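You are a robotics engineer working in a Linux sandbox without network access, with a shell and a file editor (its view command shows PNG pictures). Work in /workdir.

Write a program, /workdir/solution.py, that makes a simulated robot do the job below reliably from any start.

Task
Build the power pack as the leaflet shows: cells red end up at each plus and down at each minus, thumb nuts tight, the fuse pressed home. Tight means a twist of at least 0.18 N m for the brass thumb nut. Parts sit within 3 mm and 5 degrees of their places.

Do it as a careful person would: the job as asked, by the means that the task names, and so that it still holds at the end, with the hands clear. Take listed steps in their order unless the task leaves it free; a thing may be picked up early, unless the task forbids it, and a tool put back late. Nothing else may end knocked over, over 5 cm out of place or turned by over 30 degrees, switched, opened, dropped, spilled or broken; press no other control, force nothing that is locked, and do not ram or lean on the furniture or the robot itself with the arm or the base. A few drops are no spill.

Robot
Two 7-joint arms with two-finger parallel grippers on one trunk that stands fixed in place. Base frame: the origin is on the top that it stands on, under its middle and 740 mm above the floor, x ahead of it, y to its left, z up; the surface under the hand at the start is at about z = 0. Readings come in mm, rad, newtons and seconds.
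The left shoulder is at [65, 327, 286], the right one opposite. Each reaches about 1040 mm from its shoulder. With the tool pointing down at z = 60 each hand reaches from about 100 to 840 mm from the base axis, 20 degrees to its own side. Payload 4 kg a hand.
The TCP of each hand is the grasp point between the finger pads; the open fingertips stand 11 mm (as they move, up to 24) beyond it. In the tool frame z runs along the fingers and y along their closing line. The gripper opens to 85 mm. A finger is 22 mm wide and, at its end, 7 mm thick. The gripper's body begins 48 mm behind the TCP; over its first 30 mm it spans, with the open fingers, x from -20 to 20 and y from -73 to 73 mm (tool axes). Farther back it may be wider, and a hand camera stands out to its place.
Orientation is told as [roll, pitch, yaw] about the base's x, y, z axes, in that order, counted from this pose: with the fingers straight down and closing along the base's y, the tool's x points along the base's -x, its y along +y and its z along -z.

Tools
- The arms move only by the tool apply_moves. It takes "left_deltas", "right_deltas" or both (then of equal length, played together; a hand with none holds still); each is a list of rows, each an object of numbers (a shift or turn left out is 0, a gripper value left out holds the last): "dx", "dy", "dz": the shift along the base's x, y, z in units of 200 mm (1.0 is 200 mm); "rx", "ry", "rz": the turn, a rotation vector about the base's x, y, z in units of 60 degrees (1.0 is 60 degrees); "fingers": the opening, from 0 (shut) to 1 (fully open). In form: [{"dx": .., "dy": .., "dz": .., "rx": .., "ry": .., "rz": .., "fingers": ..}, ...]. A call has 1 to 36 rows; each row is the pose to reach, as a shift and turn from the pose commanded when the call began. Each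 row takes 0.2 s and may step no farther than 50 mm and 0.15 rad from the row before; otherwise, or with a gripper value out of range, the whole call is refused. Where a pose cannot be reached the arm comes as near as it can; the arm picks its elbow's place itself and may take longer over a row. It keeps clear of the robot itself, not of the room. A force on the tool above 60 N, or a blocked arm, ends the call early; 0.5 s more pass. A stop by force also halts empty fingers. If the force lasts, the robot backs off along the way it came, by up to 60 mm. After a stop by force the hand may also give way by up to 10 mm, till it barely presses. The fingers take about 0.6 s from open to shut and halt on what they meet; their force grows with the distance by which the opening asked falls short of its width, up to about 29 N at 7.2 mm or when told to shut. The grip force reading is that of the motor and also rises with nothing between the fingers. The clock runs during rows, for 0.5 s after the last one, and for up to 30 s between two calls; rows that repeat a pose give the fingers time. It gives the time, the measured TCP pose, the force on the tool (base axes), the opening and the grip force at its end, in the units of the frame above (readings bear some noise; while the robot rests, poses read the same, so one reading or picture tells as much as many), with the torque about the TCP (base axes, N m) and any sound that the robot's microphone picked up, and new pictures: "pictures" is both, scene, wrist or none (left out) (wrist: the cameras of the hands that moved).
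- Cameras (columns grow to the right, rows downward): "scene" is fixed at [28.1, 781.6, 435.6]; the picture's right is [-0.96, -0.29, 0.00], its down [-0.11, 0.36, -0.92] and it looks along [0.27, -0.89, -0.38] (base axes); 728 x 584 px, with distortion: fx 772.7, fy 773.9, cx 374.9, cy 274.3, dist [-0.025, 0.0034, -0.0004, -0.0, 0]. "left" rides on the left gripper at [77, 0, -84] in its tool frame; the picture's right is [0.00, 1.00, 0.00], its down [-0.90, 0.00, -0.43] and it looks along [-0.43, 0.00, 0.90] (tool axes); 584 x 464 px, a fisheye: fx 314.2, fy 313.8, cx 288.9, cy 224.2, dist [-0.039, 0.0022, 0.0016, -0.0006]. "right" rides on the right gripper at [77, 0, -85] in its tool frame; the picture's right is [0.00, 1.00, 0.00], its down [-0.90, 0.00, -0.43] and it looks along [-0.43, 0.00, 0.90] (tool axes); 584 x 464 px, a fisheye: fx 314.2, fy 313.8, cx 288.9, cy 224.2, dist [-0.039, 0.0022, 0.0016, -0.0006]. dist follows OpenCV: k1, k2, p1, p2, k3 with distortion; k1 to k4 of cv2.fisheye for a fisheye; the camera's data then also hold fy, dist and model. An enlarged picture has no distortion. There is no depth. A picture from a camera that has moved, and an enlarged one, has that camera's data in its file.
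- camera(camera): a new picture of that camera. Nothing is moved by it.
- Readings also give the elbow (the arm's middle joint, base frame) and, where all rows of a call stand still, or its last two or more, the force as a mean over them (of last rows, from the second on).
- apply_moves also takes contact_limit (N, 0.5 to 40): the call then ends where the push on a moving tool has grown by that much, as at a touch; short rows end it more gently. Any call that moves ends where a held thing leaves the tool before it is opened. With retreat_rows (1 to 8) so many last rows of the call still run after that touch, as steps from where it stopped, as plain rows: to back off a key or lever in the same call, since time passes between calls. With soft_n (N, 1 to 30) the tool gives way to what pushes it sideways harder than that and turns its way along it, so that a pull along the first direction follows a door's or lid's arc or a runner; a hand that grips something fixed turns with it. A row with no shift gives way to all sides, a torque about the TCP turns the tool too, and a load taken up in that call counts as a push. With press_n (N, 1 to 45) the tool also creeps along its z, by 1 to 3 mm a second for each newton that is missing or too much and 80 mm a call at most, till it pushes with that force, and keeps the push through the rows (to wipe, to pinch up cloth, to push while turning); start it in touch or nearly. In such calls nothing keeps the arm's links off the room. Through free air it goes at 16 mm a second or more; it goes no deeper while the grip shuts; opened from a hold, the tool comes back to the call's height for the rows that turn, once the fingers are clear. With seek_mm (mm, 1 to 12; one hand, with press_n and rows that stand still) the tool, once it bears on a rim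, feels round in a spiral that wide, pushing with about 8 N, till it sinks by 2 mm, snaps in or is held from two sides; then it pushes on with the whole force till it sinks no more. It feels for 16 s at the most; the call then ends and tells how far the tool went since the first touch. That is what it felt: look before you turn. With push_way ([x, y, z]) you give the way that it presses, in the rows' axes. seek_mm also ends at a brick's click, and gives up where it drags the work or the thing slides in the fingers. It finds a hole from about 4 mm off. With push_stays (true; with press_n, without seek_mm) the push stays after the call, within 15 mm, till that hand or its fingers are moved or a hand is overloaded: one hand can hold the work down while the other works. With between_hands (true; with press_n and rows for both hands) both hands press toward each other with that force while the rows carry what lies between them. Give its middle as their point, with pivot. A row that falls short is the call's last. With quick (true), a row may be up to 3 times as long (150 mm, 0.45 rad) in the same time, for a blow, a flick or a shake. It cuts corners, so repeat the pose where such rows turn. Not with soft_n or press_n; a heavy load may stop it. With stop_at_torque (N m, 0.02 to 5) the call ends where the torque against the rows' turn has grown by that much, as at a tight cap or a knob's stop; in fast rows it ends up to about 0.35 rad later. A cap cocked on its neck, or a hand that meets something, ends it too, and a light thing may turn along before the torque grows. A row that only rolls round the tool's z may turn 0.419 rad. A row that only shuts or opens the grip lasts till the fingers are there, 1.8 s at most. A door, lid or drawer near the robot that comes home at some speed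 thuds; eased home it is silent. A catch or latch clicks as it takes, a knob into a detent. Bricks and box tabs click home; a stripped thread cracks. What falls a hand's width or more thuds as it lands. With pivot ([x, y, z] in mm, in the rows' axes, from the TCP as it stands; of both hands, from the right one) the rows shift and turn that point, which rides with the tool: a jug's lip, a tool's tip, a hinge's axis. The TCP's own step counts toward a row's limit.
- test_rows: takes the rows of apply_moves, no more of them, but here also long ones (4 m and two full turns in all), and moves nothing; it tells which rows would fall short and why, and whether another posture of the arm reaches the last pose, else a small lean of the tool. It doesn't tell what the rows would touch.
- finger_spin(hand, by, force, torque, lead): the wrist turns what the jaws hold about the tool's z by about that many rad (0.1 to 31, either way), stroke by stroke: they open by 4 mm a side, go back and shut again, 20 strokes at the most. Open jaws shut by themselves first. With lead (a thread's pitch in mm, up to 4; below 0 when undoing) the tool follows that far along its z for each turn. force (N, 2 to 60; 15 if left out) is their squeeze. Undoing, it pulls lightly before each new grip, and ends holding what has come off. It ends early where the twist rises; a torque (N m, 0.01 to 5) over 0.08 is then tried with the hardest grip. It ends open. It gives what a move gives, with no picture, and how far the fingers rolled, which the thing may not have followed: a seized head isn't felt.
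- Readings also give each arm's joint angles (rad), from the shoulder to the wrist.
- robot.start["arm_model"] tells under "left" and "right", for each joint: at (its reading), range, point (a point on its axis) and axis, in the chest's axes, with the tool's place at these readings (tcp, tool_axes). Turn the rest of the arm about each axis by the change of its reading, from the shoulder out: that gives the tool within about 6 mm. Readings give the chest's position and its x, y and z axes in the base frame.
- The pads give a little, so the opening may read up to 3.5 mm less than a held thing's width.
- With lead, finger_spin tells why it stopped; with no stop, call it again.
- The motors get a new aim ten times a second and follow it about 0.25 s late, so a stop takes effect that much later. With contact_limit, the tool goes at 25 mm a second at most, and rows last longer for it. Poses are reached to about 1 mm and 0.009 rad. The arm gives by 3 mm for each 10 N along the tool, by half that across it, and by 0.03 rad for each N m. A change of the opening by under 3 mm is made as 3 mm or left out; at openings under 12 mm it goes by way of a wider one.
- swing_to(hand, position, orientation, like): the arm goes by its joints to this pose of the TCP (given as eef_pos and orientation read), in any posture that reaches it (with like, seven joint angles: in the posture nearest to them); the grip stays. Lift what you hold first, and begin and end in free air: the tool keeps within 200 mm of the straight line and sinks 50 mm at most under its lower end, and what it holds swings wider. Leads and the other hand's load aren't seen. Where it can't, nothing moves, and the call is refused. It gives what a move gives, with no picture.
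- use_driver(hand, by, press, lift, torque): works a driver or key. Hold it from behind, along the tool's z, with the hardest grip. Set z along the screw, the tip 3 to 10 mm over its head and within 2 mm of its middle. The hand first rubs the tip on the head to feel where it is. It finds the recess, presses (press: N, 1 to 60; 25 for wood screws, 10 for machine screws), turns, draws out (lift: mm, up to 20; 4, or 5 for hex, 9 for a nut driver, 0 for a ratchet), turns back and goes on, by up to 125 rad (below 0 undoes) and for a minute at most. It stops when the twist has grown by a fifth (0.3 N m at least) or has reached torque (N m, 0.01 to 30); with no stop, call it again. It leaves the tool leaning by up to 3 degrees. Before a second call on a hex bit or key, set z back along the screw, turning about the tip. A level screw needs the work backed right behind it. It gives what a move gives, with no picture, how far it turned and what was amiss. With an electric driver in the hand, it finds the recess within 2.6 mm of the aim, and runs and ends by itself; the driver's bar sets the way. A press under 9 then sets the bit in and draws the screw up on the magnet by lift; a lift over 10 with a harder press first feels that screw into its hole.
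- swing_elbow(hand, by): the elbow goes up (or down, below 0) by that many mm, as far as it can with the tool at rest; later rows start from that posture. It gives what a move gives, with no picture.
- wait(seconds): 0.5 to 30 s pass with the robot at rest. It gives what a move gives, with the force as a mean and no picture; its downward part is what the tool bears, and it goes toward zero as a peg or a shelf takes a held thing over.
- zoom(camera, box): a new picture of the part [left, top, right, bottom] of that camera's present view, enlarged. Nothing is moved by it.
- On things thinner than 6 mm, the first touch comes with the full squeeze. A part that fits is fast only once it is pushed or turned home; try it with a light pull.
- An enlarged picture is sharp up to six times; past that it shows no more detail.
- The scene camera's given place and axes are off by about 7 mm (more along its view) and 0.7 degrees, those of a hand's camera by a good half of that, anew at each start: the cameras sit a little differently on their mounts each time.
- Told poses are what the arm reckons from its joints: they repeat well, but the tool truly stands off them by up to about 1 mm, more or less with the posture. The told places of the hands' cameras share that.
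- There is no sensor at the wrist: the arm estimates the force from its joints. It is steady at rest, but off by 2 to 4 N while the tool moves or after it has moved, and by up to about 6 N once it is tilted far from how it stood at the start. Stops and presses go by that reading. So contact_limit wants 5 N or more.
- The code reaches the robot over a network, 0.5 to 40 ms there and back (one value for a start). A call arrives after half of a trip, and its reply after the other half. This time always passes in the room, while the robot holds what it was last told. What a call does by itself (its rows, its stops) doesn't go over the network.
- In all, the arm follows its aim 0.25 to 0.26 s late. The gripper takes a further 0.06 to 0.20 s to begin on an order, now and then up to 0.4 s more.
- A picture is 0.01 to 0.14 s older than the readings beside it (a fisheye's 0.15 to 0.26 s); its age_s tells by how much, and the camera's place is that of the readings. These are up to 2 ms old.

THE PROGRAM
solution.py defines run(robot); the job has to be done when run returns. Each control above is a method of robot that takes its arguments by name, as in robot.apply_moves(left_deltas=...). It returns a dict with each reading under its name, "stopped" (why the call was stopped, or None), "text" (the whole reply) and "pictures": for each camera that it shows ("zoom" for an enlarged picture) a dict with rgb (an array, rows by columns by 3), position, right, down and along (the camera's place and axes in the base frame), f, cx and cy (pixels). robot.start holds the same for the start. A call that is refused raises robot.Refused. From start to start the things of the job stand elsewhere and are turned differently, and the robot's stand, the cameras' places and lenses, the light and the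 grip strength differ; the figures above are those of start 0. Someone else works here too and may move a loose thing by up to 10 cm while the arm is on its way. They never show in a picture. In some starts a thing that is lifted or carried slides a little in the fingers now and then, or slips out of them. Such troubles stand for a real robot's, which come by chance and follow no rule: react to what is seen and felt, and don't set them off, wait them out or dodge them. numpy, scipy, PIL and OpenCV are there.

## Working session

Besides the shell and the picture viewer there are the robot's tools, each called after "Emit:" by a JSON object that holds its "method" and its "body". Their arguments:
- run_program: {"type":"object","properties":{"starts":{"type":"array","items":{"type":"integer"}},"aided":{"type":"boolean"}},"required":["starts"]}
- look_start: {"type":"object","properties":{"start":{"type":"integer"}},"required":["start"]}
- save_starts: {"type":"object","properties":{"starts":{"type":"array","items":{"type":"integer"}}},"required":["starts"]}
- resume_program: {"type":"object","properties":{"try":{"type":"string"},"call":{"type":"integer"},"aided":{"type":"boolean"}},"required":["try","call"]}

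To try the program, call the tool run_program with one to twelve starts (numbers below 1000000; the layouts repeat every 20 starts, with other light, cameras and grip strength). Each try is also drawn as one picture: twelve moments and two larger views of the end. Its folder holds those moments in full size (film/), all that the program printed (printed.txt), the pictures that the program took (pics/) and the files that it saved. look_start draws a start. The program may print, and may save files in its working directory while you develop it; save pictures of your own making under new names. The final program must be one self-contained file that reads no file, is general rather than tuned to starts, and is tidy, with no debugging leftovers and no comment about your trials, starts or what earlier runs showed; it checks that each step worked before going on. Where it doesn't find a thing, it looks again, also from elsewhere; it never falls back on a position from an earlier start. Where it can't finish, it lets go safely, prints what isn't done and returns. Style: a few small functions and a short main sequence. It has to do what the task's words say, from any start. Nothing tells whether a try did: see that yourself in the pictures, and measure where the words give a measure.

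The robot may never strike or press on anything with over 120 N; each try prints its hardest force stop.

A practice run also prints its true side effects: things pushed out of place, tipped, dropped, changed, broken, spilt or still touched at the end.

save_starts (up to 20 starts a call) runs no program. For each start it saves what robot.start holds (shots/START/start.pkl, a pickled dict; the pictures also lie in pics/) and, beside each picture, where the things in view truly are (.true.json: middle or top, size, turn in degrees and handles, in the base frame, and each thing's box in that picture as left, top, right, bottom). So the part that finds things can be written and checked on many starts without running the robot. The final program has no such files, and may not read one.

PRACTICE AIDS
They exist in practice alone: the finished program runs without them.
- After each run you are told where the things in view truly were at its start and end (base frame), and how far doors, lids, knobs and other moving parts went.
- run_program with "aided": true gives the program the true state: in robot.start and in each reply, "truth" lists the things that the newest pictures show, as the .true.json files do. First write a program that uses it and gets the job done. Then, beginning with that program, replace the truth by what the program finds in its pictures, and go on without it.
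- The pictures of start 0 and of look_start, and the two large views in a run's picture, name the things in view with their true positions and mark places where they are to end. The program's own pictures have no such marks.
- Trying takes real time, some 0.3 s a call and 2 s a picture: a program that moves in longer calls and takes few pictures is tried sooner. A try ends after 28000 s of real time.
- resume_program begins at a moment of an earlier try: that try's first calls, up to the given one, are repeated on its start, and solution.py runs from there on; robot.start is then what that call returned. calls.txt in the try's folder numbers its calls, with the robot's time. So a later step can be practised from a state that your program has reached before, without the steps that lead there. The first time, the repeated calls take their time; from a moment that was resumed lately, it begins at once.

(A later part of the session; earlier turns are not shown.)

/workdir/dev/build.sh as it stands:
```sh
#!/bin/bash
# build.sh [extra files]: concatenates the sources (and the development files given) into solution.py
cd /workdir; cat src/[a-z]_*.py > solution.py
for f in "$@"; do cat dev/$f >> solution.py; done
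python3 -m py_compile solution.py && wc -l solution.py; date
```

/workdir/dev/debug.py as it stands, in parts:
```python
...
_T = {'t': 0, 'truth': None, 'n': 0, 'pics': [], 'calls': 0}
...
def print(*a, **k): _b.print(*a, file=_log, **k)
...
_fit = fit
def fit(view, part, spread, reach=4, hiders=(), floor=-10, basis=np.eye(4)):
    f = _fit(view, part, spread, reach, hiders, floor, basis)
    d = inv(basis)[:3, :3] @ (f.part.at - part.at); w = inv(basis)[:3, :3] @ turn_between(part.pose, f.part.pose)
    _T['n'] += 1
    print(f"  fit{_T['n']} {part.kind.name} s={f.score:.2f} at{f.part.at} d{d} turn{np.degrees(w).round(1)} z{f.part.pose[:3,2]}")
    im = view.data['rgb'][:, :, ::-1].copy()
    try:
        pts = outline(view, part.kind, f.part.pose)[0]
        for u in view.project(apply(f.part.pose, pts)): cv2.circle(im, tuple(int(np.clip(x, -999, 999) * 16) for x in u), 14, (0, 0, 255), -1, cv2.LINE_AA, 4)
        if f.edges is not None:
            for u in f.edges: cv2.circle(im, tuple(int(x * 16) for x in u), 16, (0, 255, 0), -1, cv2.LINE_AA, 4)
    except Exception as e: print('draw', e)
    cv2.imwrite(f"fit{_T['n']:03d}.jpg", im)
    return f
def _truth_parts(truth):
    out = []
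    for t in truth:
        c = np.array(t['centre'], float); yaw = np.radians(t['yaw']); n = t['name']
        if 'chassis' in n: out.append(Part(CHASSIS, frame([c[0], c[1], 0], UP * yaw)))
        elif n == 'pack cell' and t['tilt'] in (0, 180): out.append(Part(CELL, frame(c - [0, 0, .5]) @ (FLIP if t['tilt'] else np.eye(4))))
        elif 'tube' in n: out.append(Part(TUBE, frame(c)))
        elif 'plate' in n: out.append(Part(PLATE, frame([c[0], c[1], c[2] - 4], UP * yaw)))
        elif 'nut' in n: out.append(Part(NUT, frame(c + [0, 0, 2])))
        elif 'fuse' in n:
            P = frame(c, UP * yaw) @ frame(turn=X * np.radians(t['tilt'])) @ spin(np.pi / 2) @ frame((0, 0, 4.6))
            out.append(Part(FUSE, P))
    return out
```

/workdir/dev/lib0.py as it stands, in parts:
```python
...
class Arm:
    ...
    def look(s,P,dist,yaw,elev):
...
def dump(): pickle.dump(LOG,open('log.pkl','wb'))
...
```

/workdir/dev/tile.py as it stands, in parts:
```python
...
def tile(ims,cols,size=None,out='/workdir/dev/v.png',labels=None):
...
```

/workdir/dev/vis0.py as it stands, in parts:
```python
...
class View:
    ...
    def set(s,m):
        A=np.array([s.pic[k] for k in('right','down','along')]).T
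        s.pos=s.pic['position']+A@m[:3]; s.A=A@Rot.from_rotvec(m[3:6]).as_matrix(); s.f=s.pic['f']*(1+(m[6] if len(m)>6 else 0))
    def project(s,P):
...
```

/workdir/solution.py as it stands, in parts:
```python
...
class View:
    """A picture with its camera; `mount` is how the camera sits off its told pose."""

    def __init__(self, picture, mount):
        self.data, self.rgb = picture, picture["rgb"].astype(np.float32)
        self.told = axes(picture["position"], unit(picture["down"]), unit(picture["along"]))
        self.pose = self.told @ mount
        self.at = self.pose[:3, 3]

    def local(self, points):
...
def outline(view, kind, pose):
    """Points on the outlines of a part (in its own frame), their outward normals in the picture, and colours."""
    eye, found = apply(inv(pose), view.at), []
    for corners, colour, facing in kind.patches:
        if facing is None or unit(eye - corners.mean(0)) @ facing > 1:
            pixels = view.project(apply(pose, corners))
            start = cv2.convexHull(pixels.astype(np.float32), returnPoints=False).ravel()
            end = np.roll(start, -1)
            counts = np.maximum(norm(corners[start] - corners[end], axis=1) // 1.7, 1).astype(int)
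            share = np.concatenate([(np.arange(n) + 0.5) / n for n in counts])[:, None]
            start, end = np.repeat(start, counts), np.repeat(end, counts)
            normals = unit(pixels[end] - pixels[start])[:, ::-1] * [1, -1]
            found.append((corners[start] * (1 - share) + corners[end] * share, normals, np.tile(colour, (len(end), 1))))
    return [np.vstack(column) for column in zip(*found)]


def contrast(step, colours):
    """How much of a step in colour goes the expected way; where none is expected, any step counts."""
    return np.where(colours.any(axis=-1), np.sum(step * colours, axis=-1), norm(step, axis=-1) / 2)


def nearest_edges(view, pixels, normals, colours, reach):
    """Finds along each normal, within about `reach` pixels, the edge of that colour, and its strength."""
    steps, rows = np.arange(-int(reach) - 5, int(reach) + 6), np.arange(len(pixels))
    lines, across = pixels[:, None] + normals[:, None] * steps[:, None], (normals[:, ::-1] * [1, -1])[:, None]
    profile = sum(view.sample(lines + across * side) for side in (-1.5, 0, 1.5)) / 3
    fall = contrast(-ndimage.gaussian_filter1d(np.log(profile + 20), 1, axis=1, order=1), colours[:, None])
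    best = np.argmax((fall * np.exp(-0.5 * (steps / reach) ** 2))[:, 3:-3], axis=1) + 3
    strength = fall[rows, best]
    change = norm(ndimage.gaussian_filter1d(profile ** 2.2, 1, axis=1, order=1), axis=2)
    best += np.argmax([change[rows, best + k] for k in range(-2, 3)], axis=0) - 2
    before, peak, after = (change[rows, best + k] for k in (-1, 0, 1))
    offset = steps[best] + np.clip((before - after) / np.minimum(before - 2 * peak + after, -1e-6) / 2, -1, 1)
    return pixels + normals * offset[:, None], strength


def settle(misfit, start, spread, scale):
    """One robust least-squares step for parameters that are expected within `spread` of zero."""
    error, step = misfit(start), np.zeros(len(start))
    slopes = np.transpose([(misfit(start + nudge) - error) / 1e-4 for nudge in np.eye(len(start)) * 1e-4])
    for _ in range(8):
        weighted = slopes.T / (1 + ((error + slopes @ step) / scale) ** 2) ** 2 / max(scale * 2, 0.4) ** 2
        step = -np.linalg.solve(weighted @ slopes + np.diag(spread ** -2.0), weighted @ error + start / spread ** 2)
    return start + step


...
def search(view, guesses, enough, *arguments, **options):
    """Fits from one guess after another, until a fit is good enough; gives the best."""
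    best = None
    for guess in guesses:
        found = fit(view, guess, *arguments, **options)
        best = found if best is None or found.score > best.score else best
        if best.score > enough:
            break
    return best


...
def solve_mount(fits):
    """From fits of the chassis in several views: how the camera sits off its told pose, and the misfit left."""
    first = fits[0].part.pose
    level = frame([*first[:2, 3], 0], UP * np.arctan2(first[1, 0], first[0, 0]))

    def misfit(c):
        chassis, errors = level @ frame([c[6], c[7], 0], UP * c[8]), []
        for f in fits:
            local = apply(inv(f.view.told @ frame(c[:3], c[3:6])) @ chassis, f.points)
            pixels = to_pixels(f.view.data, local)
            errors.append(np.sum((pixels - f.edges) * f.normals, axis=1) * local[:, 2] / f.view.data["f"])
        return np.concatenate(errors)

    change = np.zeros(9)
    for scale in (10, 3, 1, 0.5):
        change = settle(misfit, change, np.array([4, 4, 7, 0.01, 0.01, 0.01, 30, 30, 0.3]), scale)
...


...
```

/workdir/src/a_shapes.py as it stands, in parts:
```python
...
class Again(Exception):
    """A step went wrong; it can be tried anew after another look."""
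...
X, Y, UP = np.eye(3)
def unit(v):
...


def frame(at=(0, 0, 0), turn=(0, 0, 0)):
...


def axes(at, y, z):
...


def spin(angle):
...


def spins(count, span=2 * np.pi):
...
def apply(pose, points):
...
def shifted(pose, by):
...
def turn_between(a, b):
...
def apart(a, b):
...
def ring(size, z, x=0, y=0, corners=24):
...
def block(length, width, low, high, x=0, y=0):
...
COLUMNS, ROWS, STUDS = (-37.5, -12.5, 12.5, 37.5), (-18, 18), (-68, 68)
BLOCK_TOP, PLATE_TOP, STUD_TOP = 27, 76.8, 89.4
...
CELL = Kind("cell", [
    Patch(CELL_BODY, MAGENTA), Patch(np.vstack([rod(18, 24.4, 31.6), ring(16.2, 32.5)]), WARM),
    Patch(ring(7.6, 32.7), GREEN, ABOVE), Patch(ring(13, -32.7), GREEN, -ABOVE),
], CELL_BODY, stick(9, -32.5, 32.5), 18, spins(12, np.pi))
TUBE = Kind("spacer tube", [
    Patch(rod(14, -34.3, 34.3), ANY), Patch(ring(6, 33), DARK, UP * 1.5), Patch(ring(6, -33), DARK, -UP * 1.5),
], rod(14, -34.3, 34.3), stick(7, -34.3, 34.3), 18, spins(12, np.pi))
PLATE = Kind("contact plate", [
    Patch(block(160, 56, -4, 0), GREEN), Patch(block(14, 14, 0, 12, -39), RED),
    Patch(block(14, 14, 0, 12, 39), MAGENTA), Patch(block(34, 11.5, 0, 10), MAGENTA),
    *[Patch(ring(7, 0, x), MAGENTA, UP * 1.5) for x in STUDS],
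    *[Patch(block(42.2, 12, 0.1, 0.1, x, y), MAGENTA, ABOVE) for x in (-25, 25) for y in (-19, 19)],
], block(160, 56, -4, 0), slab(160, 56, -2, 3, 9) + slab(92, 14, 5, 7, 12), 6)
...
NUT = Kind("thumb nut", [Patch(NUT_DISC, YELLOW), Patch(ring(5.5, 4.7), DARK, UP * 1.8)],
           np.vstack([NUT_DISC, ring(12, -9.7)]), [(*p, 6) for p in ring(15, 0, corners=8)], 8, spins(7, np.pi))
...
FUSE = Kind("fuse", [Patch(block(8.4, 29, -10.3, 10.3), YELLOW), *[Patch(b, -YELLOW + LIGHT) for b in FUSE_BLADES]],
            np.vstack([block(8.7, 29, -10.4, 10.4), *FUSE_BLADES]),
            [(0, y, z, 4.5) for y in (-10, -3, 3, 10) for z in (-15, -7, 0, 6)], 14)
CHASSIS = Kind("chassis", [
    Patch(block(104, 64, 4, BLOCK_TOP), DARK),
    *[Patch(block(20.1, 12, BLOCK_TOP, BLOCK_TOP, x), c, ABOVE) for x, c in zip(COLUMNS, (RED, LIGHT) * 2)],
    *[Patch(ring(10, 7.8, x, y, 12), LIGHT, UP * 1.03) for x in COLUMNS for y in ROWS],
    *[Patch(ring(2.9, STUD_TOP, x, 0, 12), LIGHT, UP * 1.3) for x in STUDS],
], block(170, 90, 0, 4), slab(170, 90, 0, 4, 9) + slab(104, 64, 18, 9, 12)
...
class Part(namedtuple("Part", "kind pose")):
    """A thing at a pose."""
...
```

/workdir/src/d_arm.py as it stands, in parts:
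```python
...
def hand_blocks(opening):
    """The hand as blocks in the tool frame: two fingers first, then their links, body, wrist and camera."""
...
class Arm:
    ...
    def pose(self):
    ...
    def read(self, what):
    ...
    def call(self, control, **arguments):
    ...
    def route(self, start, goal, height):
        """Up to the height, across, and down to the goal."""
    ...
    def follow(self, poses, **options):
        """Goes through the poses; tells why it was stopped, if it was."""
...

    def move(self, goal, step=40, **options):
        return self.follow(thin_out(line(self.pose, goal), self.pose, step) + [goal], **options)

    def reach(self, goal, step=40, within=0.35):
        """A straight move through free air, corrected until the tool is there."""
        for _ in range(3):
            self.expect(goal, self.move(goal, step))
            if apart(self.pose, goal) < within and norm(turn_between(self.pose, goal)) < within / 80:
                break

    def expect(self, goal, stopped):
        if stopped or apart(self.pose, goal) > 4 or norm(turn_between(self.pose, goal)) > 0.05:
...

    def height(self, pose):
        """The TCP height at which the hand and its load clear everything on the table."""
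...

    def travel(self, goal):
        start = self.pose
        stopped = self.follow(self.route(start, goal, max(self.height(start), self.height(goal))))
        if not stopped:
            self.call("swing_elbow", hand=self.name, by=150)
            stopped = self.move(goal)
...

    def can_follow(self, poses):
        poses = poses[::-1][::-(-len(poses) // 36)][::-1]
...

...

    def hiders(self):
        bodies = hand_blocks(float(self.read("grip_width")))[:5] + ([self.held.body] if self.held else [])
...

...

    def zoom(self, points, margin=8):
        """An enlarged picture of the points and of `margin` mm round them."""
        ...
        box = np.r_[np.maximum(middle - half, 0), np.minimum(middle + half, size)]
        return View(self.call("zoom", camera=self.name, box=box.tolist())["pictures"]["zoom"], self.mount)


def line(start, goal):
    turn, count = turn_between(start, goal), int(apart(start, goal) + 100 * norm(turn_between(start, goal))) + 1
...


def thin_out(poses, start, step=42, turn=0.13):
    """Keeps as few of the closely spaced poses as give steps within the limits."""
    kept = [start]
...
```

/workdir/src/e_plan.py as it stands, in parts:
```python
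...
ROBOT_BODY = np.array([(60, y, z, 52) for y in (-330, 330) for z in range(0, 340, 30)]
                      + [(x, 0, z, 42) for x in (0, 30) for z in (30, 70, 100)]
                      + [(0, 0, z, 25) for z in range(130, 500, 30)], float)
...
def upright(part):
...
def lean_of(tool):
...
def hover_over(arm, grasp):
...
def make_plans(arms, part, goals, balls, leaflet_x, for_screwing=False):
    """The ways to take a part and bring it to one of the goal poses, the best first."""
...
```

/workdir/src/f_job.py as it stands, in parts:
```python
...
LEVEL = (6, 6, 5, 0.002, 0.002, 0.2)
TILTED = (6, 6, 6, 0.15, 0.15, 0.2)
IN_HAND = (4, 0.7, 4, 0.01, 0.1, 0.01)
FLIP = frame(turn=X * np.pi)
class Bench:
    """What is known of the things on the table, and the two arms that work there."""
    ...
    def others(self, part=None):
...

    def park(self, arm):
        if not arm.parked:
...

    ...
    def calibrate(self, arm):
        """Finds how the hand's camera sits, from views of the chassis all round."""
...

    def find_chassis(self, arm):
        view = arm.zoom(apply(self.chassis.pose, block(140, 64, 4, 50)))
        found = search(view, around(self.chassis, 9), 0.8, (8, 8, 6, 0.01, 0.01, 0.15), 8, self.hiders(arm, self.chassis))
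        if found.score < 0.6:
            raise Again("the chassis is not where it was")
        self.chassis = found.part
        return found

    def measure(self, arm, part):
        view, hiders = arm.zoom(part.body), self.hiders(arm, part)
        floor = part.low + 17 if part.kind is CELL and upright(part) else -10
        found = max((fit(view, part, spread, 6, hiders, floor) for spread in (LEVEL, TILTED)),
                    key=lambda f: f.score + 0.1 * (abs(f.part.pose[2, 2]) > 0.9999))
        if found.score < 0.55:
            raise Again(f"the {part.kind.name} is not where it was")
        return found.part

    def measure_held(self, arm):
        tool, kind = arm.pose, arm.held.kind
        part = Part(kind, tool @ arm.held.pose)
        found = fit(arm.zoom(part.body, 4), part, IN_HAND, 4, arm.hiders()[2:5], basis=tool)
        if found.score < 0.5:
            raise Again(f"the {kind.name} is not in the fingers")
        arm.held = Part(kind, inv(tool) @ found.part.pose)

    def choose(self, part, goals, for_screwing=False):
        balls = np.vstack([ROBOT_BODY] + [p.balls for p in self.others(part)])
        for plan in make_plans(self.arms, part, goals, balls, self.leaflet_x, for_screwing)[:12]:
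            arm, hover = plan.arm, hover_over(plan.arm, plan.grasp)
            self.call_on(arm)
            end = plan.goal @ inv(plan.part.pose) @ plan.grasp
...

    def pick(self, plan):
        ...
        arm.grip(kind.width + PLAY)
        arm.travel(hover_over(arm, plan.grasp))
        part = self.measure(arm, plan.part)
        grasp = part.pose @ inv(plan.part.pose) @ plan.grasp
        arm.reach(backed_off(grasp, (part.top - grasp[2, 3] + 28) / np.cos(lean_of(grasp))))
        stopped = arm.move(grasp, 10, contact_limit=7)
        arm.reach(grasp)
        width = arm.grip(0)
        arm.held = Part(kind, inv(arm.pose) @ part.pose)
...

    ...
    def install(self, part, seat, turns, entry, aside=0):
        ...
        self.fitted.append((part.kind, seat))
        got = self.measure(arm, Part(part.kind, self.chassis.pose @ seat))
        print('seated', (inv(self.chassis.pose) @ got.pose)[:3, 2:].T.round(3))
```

```bash
cd /workdir; cat > src/b_vision.py <<'E'


# ---------------------------------------------------------------- measuring in pictures

class View:
    """A picture with its camera; `mount` is how the camera sits off its told pose."""

    def __init__(self, picture, mount):
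        self.data, self.rgb = picture, picture["rgb"].astype(np.float32)
        self.told = axes(picture["position"], unit(picture["down"]), unit(picture["along"]))
        self.pose = self.told @ mount
        self.at = self.pose[:3, 3]
        self.free = np.full(self.rgb.shape[:2], 1e6, np.float32)

    def local(self, points):
        return (points - self.at) @ self.pose[:3, :3]

    def project(self, points):
        return to_pixels(self.data, self.local(points))

    def sample(self, pixels, image):
        pixels = np.asarray(pixels, np.float32)
        return cv2.remap(image, pixels[..., 0], pixels[..., 1], cv2.INTER_LINEAR, borderMode=cv2.BORDER_REPLICATE)

    def behind(self, bodies, nearer=0):
        """Notes convex bodies that hide what lies behind them."""
        layer = np.full_like(self.free, 1e6)
        for near, body in sorted(((norm(b - self.at, axis=1).min(), b) for b in bodies), key=lambda e: -e[0]):
            if self.local(body)[:, 2].min() > 10:
                cv2.fillConvexPoly(layer, cv2.convexHull(self.project(body).astype(np.int32)), near - nearer)
        self.free = np.minimum(self.free, cv2.erode(layer, np.ones((7, 7))))
        return self

    def shows(self, points, pixels):
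        last = np.array(self.free.shape[::-1]) - 1
        index = np.clip(pixels, 0, last).astype(int)
        inside = np.all((pixels > 4) & (pixels < last - 4), axis=-1)
        return inside & (norm(points - self.at, axis=-1) < self.free[index[..., 1], index[..., 0]])


def to_pixels(lens, points):
    flat, ahead = points[..., :2], points[..., 2:]
    if lens.get("model") == "fisheye":
        a = np.arctan2(norm(flat, axis=-1, keepdims=True), ahead)
        flat = unit(flat) * a * np.polyval([*lens["dist"][::-1], 1], a * a)
    else:
        flat = flat / np.maximum(ahead, 1)
    return flat * [lens["f"], lens.get("fy", lens["f"])] + [lens["cx"], lens["cy"]]


def outline(view, kind, pose, spacing=1.7):
    """Points on the outlines of a part (in its own frame), their outward normals in the picture, and colours."""
    eye, found = apply(inv(pose), view.at), []
    for corners, colour, facing in kind.patches:
        if facing is None or unit(eye - corners.mean(0)) @ facing > 1:
            pixels = view.project(apply(pose, corners))
            start = cv2.convexHull(pixels.astype(np.float32), returnPoints=False).ravel()
            end = np.roll(start, -1)
            counts = np.maximum(norm(corners[start] - corners[end], axis=1) // spacing, 1).astype(int)
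            share = np.concatenate([(np.arange(n) + 0.5) / n for n in counts])[:, None]
            start, end = np.repeat(start, counts), np.repeat(end, counts)
            normals = unit(pixels[end] - pixels[start])[:, ::-1] * [1, -1]
            found.append((corners[start] * (1 - share) + corners[end] * share, normals, np.tile(colour, (len(end), 1))))
    return [np.vstack(column) for column in zip(*found)]


def contrast(step, colours):
    """How much of a step in colour goes the expected way; where none is expected, any step counts."""
    return np.where(colours.any(axis=-1), np.sum(step * colours, axis=-1), norm(step, axis=-1) / 2)


def nearest_edges(view, pixels, normals, colours, reach):
    """Finds along each normal, within about `reach` pixels, the edge of that colour, and its strength."""
    steps, rows = np.arange(-int(reach) - 5, int(reach) + 6), np.arange(len(pixels))
    lines, across = pixels[:, None] + normals[:, None] * steps[:, None], (normals[:, ::-1] * [1, -1])[:, None]
    profile = sum(view.sample(lines + across * side, view.rgb) for side in (-1.5, 0, 1.5)) / 3
    fall = contrast(-ndimage.gaussian_filter1d(np.log(profile + 20), 1, axis=1, order=1), colours[:, None])
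    best = np.argmax((fall * np.exp(-0.5 * (steps / reach) ** 2))[:, 3:-3], axis=1) + 3
    strength = fall[rows, best]
    change = norm(ndimage.gaussian_filter1d(profile ** 2.2, 1, axis=1, order=1), axis=2)
    best += np.argmax([change[rows, best + k] for k in range(-2, 3)], axis=0) - 2
    before, peak, after = (change[rows, best + k] for k in (-1, 0, 1))
    offset = steps[best] + np.clip((before - after) / np.minimum(before - 2 * peak + after, -1e-6) / 2, -1, 1)
    return pixels + normals * offset[:, None], strength


class Match:
    """The edges in a view that lie nearest to a part's outline."""

    def __init__(self, view, kind, pose, reach, floor):
        self.view, self.size = view, norm(pose[:3, 3] - view.at) / view.data["f"]
        points, normals, colours = outline(view, kind, pose)
        world = apply(pose, points)
        pixels = view.project(world)
        edges, strength = nearest_edges(view, pixels, normals, colours, max(2, reach / self.size))
        seen = view.shows(world, pixels) & (world[:, 2] > floor)
        self.points, self.edges, self.normals = (a[seen & (strength > 0.02)] for a in (points, edges, normals))
        self.seen = seen.sum()

    def misfit(self, pose, camera):
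        pixels = to_pixels(self.view.data, apply(inv(camera) @ pose, self.points))
        return np.sum((pixels - self.edges) * self.normals, axis=1) * self.size

    def score(self, pose):
        return np.sum(abs(self.misfit(pose, self.view.pose)) < max(0.35, self.size)) / max(self.seen, 30)


def settle(misfit, start, spread, scale):
    """One robust least-squares step for parameters that are expected within `spread` of zero."""
    error, step = misfit(start), np.zeros(len(start))
    slopes = np.transpose([(misfit(start + nudge) - error) / 1e-4 for nudge in np.eye(len(start)) * 1e-4])
    for _ in range(8):
        weighted = slopes.T / (1 + ((error + slopes @ step) / scale) ** 2) ** 2 / max(scale * 2, 0.4) ** 2
        step = -np.linalg.solve(weighted @ slopes + np.diag(spread ** -2.0), weighted @ error + start / spread ** 2)
    return start + step


Fit = namedtuple("Fit", "part score matches")


def fit(views, part, spread, reach=4, floor=-10, basis=np.eye(4)):
    """Moves a part's outline onto the edges in some views.

    `spread` is how far it may be off, as shifts along and turns about the axes of `basis`.
    The score is the share of its visible outline that lies on an edge in the end.
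    """
    def pose_of(c):
        return frame(part.at + basis[:3, :3] @ c[:3], basis[:3, :3] @ c[3:]) @ shifted(part.pose, -part.at)

    def misfit(c):
        return np.concatenate([m.misfit(pose_of(c), m.view.pose) for m in matches])

    change = np.zeros(6)
    for span in [r for r in (10, 8, 6, 4, 4, 3, 2, 2, 1.4, 1, 1, 0.7) if r <= reach]:
        matches = [Match(view, part.kind, pose_of(change), span, floor) for view in views]
        change = settle(misfit, change, np.array(spread, float), max(span, 2 * matches[0].size) / 4)
    return Fit(Part(part.kind, pose_of(change)), np.mean([m.score(pose_of(change)) for m in matches]), matches)


def search(views, guesses, enough, *arguments, **options):
    """Fits from one guess after another, until a fit is good enough; gives the best."""
    best = None
    for guess in guesses:
        found = fit(views, guess, *arguments, **options)
        best = found if best is None or found.score > best.score else best
        if best.score > enough:
            break
    return best


def around(part, distance):
    return [part] + [Part(part.kind, shifted(part.pose, by)) for by in ring(2 * distance, 0, corners=6)]


def solve_mount(fits):
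    """From fits of the chassis in several views: how the camera sits off its told pose, and the misfit left."""
    def misfit(c):
        chassis, mount = level @ frame([c[6], c[7], 0], UP * c[8]), frame(c[:3], c[3:6])
        return np.concatenate([m.misfit(chassis, m.view.told @ mount) for f in fits for m in f.matches])

    first, change = fits[0].part.pose, np.zeros(9)
    level = frame([*first[:2, 3], 0], UP * np.arctan2(first[1, 0], first[0, 0]))
    for scale in (10, 3, 1, 0.5, 0.25):
        change = settle(misfit, change, np.array([4, 4, 7, 0.01, 0.01, 0.01, 30, 30, 0.3]), scale)
    return frame(change[:3], change[3:6]), np.quantile(abs(misfit(change)), 0.8)
E
python3 - <<'E'
p='src/d_arm.py'; s=open(p).read()
a=s.index('    def move(self, goal'); b=s.index('    def expect(self')
s=s[:a]+'''    def move(self, goal, step=40, **options):
        return self.follow(line(self.pose, goal, step, 0.13), **options)

    def reach(self, goal, step=40):
        """A straight move through free air. The arm ignores tiny steps, so it is corrected by way of a detour."""
        self.expect(goal, self.move(goal, step))
        for _ in range(2):
            if apart(self.pose, goal) > 0.4 or norm(turn_between(self.pose, goal)) > 0.004:
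                self.expect(goal, self.follow([shifted(goal, UP * 3), goal]))

'''+s[b:]
a=s.index('def line(start'); b=s.index('def thin_out')
s=s[:a]+'''def line(start, goal, step=1, turn_step=0.01):
    turn, at, base = turn_between(start, goal), start[:3, 3], shifted(start, -start[:3, 3])
    count = int(max(apart(start, goal) / step, norm(turn) / turn_step)) + 1
    return [frame(at + (goal[:3, 3] - at) * t, turn * t) @ base for t in np.arange(1, count + 1) / count]


'''+s[b:]
a=s.index('    def travel(self'); b=s.index('    def can_follow')
s=s[:a]+'''    def travel(self, goal):
        start = self.pose
        self.expect(goal, self.follow(self.route(start, goal, max(self.height(start), self.height(goal))) + [goal]))

'''+s[b:]
a=s.index('    def hiders(self'); b=s.index('    def zoom(')
s=s[:a]+'''    def view(self, picture):
        """The view from this hand, in which the hand hides all that it covers or borders on."""
        return View(picture, self.mount).behind(apply(self.pose, hand_blocks(self.read("grip_width") - 1)[:5]), 60)

    def picture(self):
        return self.view(self.call("camera", camera=self.name)["pictures"][self.name])

'''+s[b:]
s=s.replace('''return View(self.call("zoom", camera=self.name, box=box.tolist())["pictures"]["zoom"], self.mount)''','''return self.view(self.call("zoom", camera=self.name, box=box.tolist())["pictures"]["zoom"])''')
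open(p,'w').write(s)

p='src/f_job.py'; s=open(p).read()
a=s.index('    def hiders(self'); b=s.index('    def park(')
s=s[:a]+'''    def look(self, arm, part, points=None):
        """An enlarged view of a part, with all that is known to stand before it."""
        hiders = [p.body for p in self.others(part) if p.kind is not CHASSIS]
        hiders += [apply(arm.pose, arm.held.body)] if arm.held else []
        return arm.zoom(part.body if points is None else apply(part.pose, points)).behind(hiders)

'''+s[b:]
a=s.index('    def find_chassis'); b=s.index('    def choose(')
s=s[:a]+'''    def find_chassis(self, arm):
        view = self.look(arm, self.chassis, block(140, 64, 4, 50))
        found = search([view], around(self.chassis, 9), 0.8, (8, 8, 6, 0.01, 0.01, 0.15), 8)
        if found.score < 0.6:
            raise Again("the chassis is not where it was")
        self.chassis = found.part
        return found

    def measure(self, arm, part, hover):
        """Measures a part from two places, the second of which is the hover pose."""
        arm.travel(hover @ frame((0, 40, 0)))
        views = [self.look(arm, part)]
        arm.reach(hover)
        views.append(self.look(arm, part))
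        floor = part.low + 17 if part.kind is CELL and upright(part) else -10
        found = max((fit(views, part, spread, 6, floor) for spread in (LEVEL, TILTED)),
                    key=lambda f: f.score + 0.1 * (abs(f.part.pose[2, 2]) > 0.9999))
        if found.score < 0.55:
            raise Again(f"the {part.kind.name} is not where it was")
        return found.part

    def measure_held(self, arm):
        tool, kind = arm.pose, arm.held.kind
        part = Part(kind, tool @ arm.held.pose)
        found = fit([arm.zoom(part.body, 4)], part, IN_HAND, 4, basis=tool)
        if found.score < 0.5:
            raise Again(f"the {kind.name} is not in the fingers")
        arm.held = Part(kind, inv(tool) @ found.part.pose)

'''+s[b:]
s=s.replace('''        arm.travel(hover_over(arm, plan.grasp))
        part = self.measure(arm, plan.part)
''','''        part = self.measure(arm, plan.part, hover_over(arm, plan.grasp))
''')
s=s.replace('''        arm.reach(grasp)
''','')
s=s.replace('''        got = self.measure(arm, Part(part.kind, self.chassis.pose @ seat))
''','''        got = Part(part.kind, self.chassis.pose @ seat)
        got = fit([self.look(arm, got)], got, TILTED, 4).part
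''')
open(p,'w').write(s)

p='dev/debug.py'; s=open(p).read()
a=s.index('def fit('); b=s.index('def _truth_parts')
s=s[:a]+'''def fit(views, part, spread, reach=4, floor=-10, basis=np.eye(4)):
    f = _fit(views, part, spread, reach, floor, basis)
    if _T.get('quiet'): return f
    d = inv(basis)[:3, :3] @ (f.part.at - part.at); w = inv(basis)[:3, :3] @ turn_between(part.pose, f.part.pose)
    _T['n'] += 1
    print(f"  fit{_T['n']} {part.kind.name} s={f.score:.2f} at{f.part.at} d{d} turn{np.degrees(w).round(1)} z{f.part.pose[:3,2]}")
    ims = []
    for m in f.matches:
        view = m.view; im = view.data['rgb'][:, :, ::-1].copy()
        try:
            pts = outline(view, part.kind, f.part.pose)[0]; world = apply(f.part.pose, pts); px = view.project(world)
            for u, ok in zip(px, view.shows(world, px) & (world[:, 2] > floor)):
                cv2.circle(im, tuple(int(np.clip(x, -999, 999) * 16) for x in u), 14, (0, 0, 255) if ok else (255, 0, 0), -1, cv2.LINE_AA, 4)
            for u in m.edges[abs(m.misfit(f.part.pose, view.pose)) < max(0.35, m.size)]: cv2.circle(im, tuple(int(x * 16) for x in u), 16, (0, 255, 0), -1, cv2.LINE_AA, 4)
        except Exception as e: print('draw', e)
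        ims.append(cv2.resize(im, (int(im.shape[1] * 584 / im.shape[0]), 584)))
    cv2.imwrite(f"fit{_T['n']:03d}.jpg", np.hstack(ims))
    return f
_KINDS = {k.name: k for k in (CELL, TUBE, PLATE, NUT, FUSE, CHASSIS)}
def _save(b, name):
    enc = lambda p: p and (p.kind.name, p.pose)
    _pickle.dump(dict(loose=[enc(p) for p in b.loose], fitted=[(k.name, s) for k, s in b.fitted], chassis=enc(b.chassis), leaflet_x=b.leaflet_x,
        arms=[(a.mount, enc(a.held), a.parked) for a in b.arms]), open(f'{name}.pkl', 'wb'))
    print('SAVED', name, 'at call', _T['calls'])
def _load(b, path):
    d = _pickle.load(open(path, 'rb')); dec = lambda p: p and Part(_KINDS[p[0]], p[1])
    b.loose = [dec(p) for p in d['loose']]; b.fitted = [(_KINDS[k], s) for k, s in d['fitted']]; b.chassis = dec(d['chassis']); b.leaflet_x = d['leaflet_x']
    for a, (m, h, p) in zip(b.arms, d['arms']): a.mount, a.held, a.parked = m, dec(h), p
'''+s[b:]
open(p,'w').write(s)
E
python3 - <<'E'
import pickle,json
d=pickle.load(open('/workdir/shots/8/start.pkl','rb'))
print(d.keys())
for t in json.load(open('/workdir/shots/8/pics/000_scene.true.json'))[-5:]: print(t)
E
cat > dev/exp3.py <<'E'
def run(robot):
    b = Bench(robot)
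    b.chassis = Part(CHASSIS, frame((367, -23, 0), UP * np.radians(-69)))
    b.loose = [Part(TUBE, frame((335, -316, 42.3))), Part(PLATE, frame((430, -266, 24), UP * -np.pi / 2)), Part(NUT, frame((228, -156, 18))), Part(NUT, frame((236, -316, 18))),
               Part(FUSE, frame((210, -264, 12.4), UP * np.radians(-142)) @ frame(turn=X * np.pi / 2) @ spin(np.pi / 2) @ frame((0, 0, 4.6)))]
    b.fitted = [(CELL, frame((x, y, 40.3)) @ (np.eye(4) if i % 2 == 0 else FLIP)) for i, x in enumerate(COLUMNS) for y in ROWS] + [(TUBE, frame((-68, 0, 38.3)))]
    b.arms[0].parked = True
    arm = b.arms[1]
    b.calibrate(arm)
    b.install(b.loose[0], frame((68, 0, 4 + 34.3)), spins(12), STUD_TOP - 4)
    _save(b, 'tubes')
    part = [p for p in b.loose if p.kind is PLATE][0]; print('PLATE')
    b.install(part, frame((0, 0, PLATE_TOP)), [np.eye(4)], STUD_TOP - PLATE_TOP + 4, 75)
    _save(b, 'plate')
E
dev/build.sh debug.py exp3.py
```

```text
dict_keys(['stopped', 'text', 'time', 'left_eef_pos', 'left_orientation', 'left_force', 'left_moment', 'left_grip_width', 'left_gripper_force', 'left_joint angles', 'left_elbow', 'right_eef_pos', 'right_orientation', 'right_force', 'right_moment', 'right_grip_width', 'right_gripper_force', 'right_joint angles', 'right_elbow', 'chest position', 'chest axes', 'pictures', 'arm_model'])
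838 solution.py
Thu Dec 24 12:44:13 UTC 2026Traceback (most recent call last):
  File "<stdin>", line 4, in <module>
KeyError: slice(-5, None, None)
```

Emit:
{"method": "resume_program", "body": {"try": "007_start8", "call": 283, "aided": true}}

```text
start 8: the program crashed; ended at 381 s after 32 calls; force stops 0; side effects: none; picture: runs/009_start8/film.png
truly, at the start (base frame, mm): power pack chassis middle [367.0, -23.0, 45.0], turned -69.0 degrees; pack cell middle [224.0, 274.0, 41.0], turned 28.0 degrees; pack cell middle [258.0, 218.0, 41.0], turned -85.0 degrees; pack cell middle [302.0, 292.0, 41.0], turned -85.0 degrees; pack cell middle [307.0, 222.0, 41.0], turned -85.0 degrees; pack cell middle [352.0, 296.0, 41.0], turned -85.0 degrees; pack cell middle [357.0, 226.0, 41.0], turned -85.0 degrees; pack cell middle [402.0, 300.0, 41.0], turned -85.0 degrees; pack cell middle [407.0, 230.0, 41.0], turned -85.0 degrees; contact plate middle [430.0, -266.0, 28.0], turned -90.0 degrees; spacer tube middle [335.0, -216.0, 42.0], turned -90.0 degrees; spacer tube middle [335.0, -316.0, 42.0], turned -90.0 degrees; brass thumb nut middle [228.0, -156.0, 16.0], turned -133.0 degrees; brass thumb nut middle [236.0, -316.0, 16.0], turned -100.0 degrees; yellow fuse middle [210.0, -264.0, 13.0], turned -142.0 degrees; power pack leaflet middle [602.0, 20.0, 133.0], turned -90.0 degrees
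truly, at the end (base frame, mm): power pack chassis middle [367.0, -23.0, 45.0], turned -69.0 degrees; pack cell middle [388.0, -28.0, 40.0], turned -4.0 degrees; pack cell middle [398.0, -51.0, 40.0], turned -111.0 degrees; pack cell middle [364.0, -64.0, 40.0], turned -109.0 degrees; pack cell middle [380.0, -4.0, 40.0], turned -111.0 degrees; pack cell middle [355.0, -41.0, 40.0], turned -140.0 degrees; pack cell middle [371.0, 18.0, 40.0], turned -110.0 degrees; pack cell middle [346.0, -17.0, 40.0], turned 159.0 degrees; pack cell middle [338.0, 6.0, 40.0], turned -124.0 degrees; contact plate middle [430.0, -266.0, 28.0], turned -90.0 degrees; spacer tube middle [343.0, 40.0, 38.0], turned -71.0 degrees; spacer tube middle [392.0, -86.0, 38.0], turned -12.0 degrees; brass thumb nut middle [228.0, -156.0, 16.0], turned -133.0 degrees; brass thumb nut middle [236.0, -316.0, 16.0], turned -100.0 degrees; yellow fuse middle [210.0, -264.0, 13.0], turned -142.0 degrees; pack parts board middle [335.0, -266.0, 14.0], turned -90.0 degrees
Traceback (most recent call last):
  File "solution.py", line 837, in run
    b.install(part, frame((0, 0, PLATE_TOP)), [np.eye(4)], STUD_TOP - PLATE_TOP + 4, 75)
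    ~~~~~~~~~^^^^^^^^^^^^^^^^^^^^^^^^^^^^^^^^^^^^^^^^^^^^^^^^^^^^^^^^^^^^^^^^^^^^^^^^^^^
  File "solution.py", line 745, in install
    seat = inv(self.chassis.pose) @ plan.goal
                                    ^^^^^^^^^
AttributeError: 'NoneType' object has no attribute 'goal'
```

```bash
cd /workdir; cut -c1-200 runs/009_start8/log.txt | tail -32
cat > dev/off.py <<'E'
"""offline harness: loads the sources without running"""
import glob,pickle,json,sys,os,time
import numpy as np
np.set_printoptions(suppress=True, precision=2, linewidth=200)
src=''.join(open(f).read() for f in sorted(glob.glob('/workdir/src/[a-z]_*.py')))
open('/tmp/all.py','w').write(src)
exec(compile(src,'/tmp/all.py','exec'))
class Fake:
    class Refused(Exception): pass
    def __init__(s,n): s.start=pickle.load(open(f'/workdir/shots/{n}/start.pkl','rb'))
    def camera(s,camera): return {'pictures':s.start['pictures']}
def load_pic(path):
    d=json.load(open(path+'.json')); d['rgb']=cv2.imread(path+'.png')[:,:,::-1]
    return d
E
cat > /tmp/t.py <<'E'
exec(open('/workdir/dev/off.py').read())
b=Bench(Fake(8))
b.chassis = Part(CHASSIS, frame((367, -23, 0), UP * np.radians(-69)))
p=Part(PLATE, frame((430, -266, 24), UP * -np.pi / 2))
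for lx in (450,505):
    pl=make_plans(b.arms,p,[b.chassis.pose@frame((0,0,PLATE_TOP))],ROBOT_BODY,lx)
    print(lx,[(q.arm.name,round(q.cost,1),round(np.degrees(lean_of(q.grasp)))) for q in pl[:5]])
print(json.load(open('/workdir/shots/8/pics/000_scene.true.json')).keys())
E
python3 /tmp/t.py
```

```text
  fit10 chassis s=0.68 at[360.97 -21.57   1.33] d[-6.58 -0.24 10.14] turn[-0.  -0.1 -0.1] z[-0. -0.  1.]
  #7 350.5 r apply n13  p[304.8 -32.  150.2] o[  0.1  -0.1 -94.9] F[ 0.2 -0.6  0.5] M[ 0.07 -0.02 -0.07] w22.4/0.0
  fit11 chassis s=0.84 at[365.19 -21.48   0.77] d[ 4.22  0.1  -0.55] turn[-0.1  0.2  0.1] z[0. 0. 1.]
  #9 353.6 r apply n12  p[398.2  24.3 189.2] o[ -0.2   0.4 -20.3] F[ 0.4 -0.2 -0.8] M[-0.05  0.1  -0.11] w22.4/0.0
  fit12 chassis s=0.99 at[365.71 -22.31   0.1 ] d[ 0.53 -0.83 -0.68] turn[ 0.  -0.1  0.1] z[-0. -0.  1.]
mount [ 0.78 -3.48 -9.83] [ 0. -0.  0.] 0.2372506941447905
  #12 356.2 r apply n1  p[398.1  24.7 189.4] o[ -0.1   0.4 -20.4] F[ 0.8 -0.1 -0.8] M[ 0.01  0.15 -0.13] w25.5/0.0
  #13 360.4 r apply n18  p[ 370.6 -336.6  128.9] o[  -0.3  -10.2 -135. ] F[0.3 1.1 0.8] M[-0.18  0.17 -0.1 ] w25.5/0.0
  #15 361.2 r apply n1  p[ 342.2 -309.3  128.3] o[   0.4  -10.1 -135.2] F[-1.1  0.5  1. ] M[ 0.09 -0.04 -0.05] w25.5/0.1
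  #16 362.1 r apply n2  p[ 343.  -308.2  129.4] o[  -0.1   -9.8 -135.1] F[-2.   1.3  1.3] M[-0.2  -0.18  0.04] w25.5/0.1
  #17 363.0 r apply n2  p[ 341.6 -309.2  128. ] o[  -0.2  -10.1 -134.7] F[-2.4  1.8  1.4] M[-0.17 -0.3   0.1 ] w25.5/0.1
  fit13 spacer tube s=0.11 at[ 331.63 -316.46   39.92] d[-3.37 -0.46 -2.38] turn[0. 0. 2.] z[ 0. -0.  1.]
  fit14 spacer tube s=0.98 at[ 332.29 -316.08   40.4 ] d[-2.71 -0.08 -1.9 ] turn[  0.4  -0.4 -11.6] z[-0.01 -0.01  1.  ]
  #19 364.3 r apply n2  p[ 336.8 -312.8  102.8] o[   0.1   -9.4 -146.7] F[ 0.  -1.2  1.3] M[0.13 0.1  0.09] w25.5/0.1
  #20 365.6 r apply n3 {'contact_limit': 7} p[ 334.  -314.9   82.5] o[   0.1   -9.4 -146.7] F[-1.3  0.9  1.2] M[-0.04 -0.18  0.15] w25.5/0.1
  #21 366.8 r apply n1  p[ 334.2 -315.    82.4] o[   0.    -9.9 -146.7] F[-0.2 -0.3  1.1] M[-0.13 -0.05  0.06] w13.9/28.5
  #22 367.9 r apply n3  p[ 333.7 -314.8  107.6] o[  -0.1   -9.9 -146.6] F[-1.5  1.3 -2.2] M[-0.12  0.07 -0.26] w13.9/28.3
  #23 371.0 r apply n13  p[389.8 -83.5 182.3] o[  0.1  -9.9 -68.9] F[-1.5  0.3 -0.4] M[-0.08 -0.17 -0.15] w13.9/28.0
  fit15 chassis s=0.98 at[365.55 -20.93   0.21] d[-0.17  1.38  0.11] turn[ 0.1  0.  -0.3] z[ 0. -0.  1.]
  fit16 spacer tube s=1.00 at[388.59 -82.11 142.87] d[ 3.42 -0.67 -3.21] turn[-0.7 -0.8  0.1] z[-0.01  0.    1.  ]
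  #26 371.9 r apply n1  p[391.7 -85.7 166.4] o[ -0.4  -9.9 -68.8] F[-1.3  1.1  0. ] M[-0.22 -0.11  0.03] w13.9/27.5
  #27 372.8 r apply n2  p[391.9 -86.3 165.6] o[ -0.9  -9.3 -68.7] F[-0.5  2.4  0.1] M[-0.43 -0.08  0.  ] w13.9/27.6
  #28 373.8 r apply n2  p[391.7 -86.1 166.5] o[ -0.4  -9.4 -68.8] F[ 0.1  1.5 -0.6] M[-0.29  0.08 -0.03] w13.9/28.1
  #29 377.9 r apply n12 {'contact_limit': 8} p[392.3 -86.2  78. ] o[ -0.4  -9.4 -68.8] F[-1.4  1.   5.9] M[-0.3   0.09  0.09] w13.9/27.5
inserted [ 0.5 -0.2  0.3]
  #30 379.2 r apply n1  p[392.  -86.4  77.9] o[ -0.5  -9.4 -68.8] F[-0.6  1.4  0.3] M[-0.25  0.13  0.08] w22.8/0.0
  #31 380.5 r apply n4  p[391.8 -86.2 127.8] o[ -0.7  -9.2 -69.1] F[-0.5  1.  -0.9] M[-0.17 -0.02 -0.18] w22.8/0.1
  fit17 spacer tube s=0.88 at[390.12 -84.55  39.98] d[ 0.08 -0.06  1.67] turn[-0.4 -0.1 -1.2] z[-0.  0.  1.]
seated [[-0.01  0.    1.  ]
 [68.08  0.06 39.97]]
SAVED tubes at call 32
PLATE
450 []
505 [('right', np.float64(0.7), 10), ('right', np.float64(0.7), 10), ('left', np.float64(0.8), 10), ('right', np.float64(0.8), 0), ('right', np.float64(0.8), 0)]
dict_keys(['time_s', 'things'])
```

```bash
cd /workdir; cat > dev/exp2.py <<'E'
def run(robot):
    b = Bench(robot)
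    arm = b.arms[1]
    def go(rows, tag):
        r = robot.apply_moves(right_deltas=rows); arm.readings.update(r)
        p = arm.pose
        print(tag, (p[:3,3]-p0[:3,3]).round(2), np.degrees(turn_between(p0, p)).round(2), arm.read('force'), arm.read('moment'))
    p0 = arm.pose
    for i in range(3): go([{'dz': 3/200}, {'dz': 0}], 'up3')
    for ax in 'xyz':
        for d in (3, -3, 20, -20):
            go([{'d'+ax: d/200}, {'dz': 0}], f'{ax}{d}')
    for ax in 'xyz':
        for d in (1, -1, 5, -5):
            go([{'r'+ax: d/60}, {'dz': 0}], f'r{ax}{d}')
    for d in [0.2]*6+[-0.2]*6:
        go([{'rx': d/60}], f'step rx {d}')
    for d in [0.2]*6+[-0.2]*6:
        go([{'rx': d/60, 'dz': 3/200}, {'rx': d/60}], f'detour rx {d}')
    for d in [0.3]*6+[-0.3]*6:
        go([{'dx': d/200, 'dz': 3/200}, {'dx': d/200}], f'detour dx {d}')
E
dev/build.sh debug.py exp2.py
```

```text
845 solution.py
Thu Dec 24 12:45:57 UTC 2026
```

Emit:
{"method": "resume_program", "body": {"try": "009_start8", "call": 315}}

```text
start 8: the program ran to its end; ended at 437 s after 65 calls; force stops 0; side effects: none; picture: runs/010_start8/film.png
truly, at the start (base frame, mm): power pack chassis middle [367.0, -23.0, 45.0], turned -69.0 degrees; pack cell middle [224.0, 274.0, 41.0], turned 28.0 degrees; pack cell middle [258.0, 218.0, 41.0], turned -85.0 degrees; pack cell middle [302.0, 292.0, 41.0], turned -85.0 degrees; pack cell middle [307.0, 222.0, 41.0], turned -85.0 degrees; pack cell middle [352.0, 296.0, 41.0], turned -85.0 degrees; pack cell middle [357.0, 226.0, 41.0], turned -85.0 degrees; pack cell middle [402.0, 300.0, 41.0], turned -85.0 degrees; pack cell middle [407.0, 230.0, 41.0], turned -85.0 degrees; contact plate middle [430.0, -266.0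, 28.0], turned -90.0 degrees; spacer tube middle [335.0, -216.0, 42.0], turned -90.0 degrees; spacer tube middle [335.0, -316.0, 42.0], turned -90.0 degrees; brass thumb nut middle [228.0, -156.0, 16.0], turned -133.0 degrees; brass thumb nut middle [236.0, -316.0, 16.0], turned -100.0 degrees; yellow fuse middle [210.0, -264.0, 13.0], turned -142.0 degrees; power pack leaflet middle [602.0, 20.0, 133.0], turned -90.0 degrees
truly, at the end (base frame, mm): power pack chassis middle [367.0, -23.0, 45.0], turned -69.0 degrees; pack cell middle [388.0, -28.0, 40.0], turned -4.0 degrees; pack cell middle [398.0, -51.0, 40.0], turned -111.0 degrees; pack cell middle [364.0, -64.0, 40.0], turned -109.0 degrees; pack cell middle [380.0, -4.0, 40.0], turned -111.0 degrees; pack cell middle [355.0, -41.0, 40.0], turned -140.0 degrees; pack cell middle [371.0, 18.0, 40.0], turned -110.0 degrees; pack cell middle [346.0, -17.0, 40.0], turned 159.0 degrees; pack cell middle [338.0, 6.0, 40.0], turned -124.0 degrees; contact plate middle [430.0, -266.0, 28.0], turned -90.0 degrees; spacer tube middle [343.0, 40.0, 38.0], turned -71.0 degrees; spacer tube middle [392.0, -86.0, 38.0], turned -12.0 degrees; brass thumb nut middle [228.0, -156.0, 16.0], turned -133.0 degrees; brass thumb nut middle [236.0, -316.0, 16.0], turned -100.0 degrees; yellow fuse middle [210.0, -264.0, 13.0], turned -142.0 degrees; pack parts board middle [335.0, -266.0, 14.0], turned -90.0 degrees
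```

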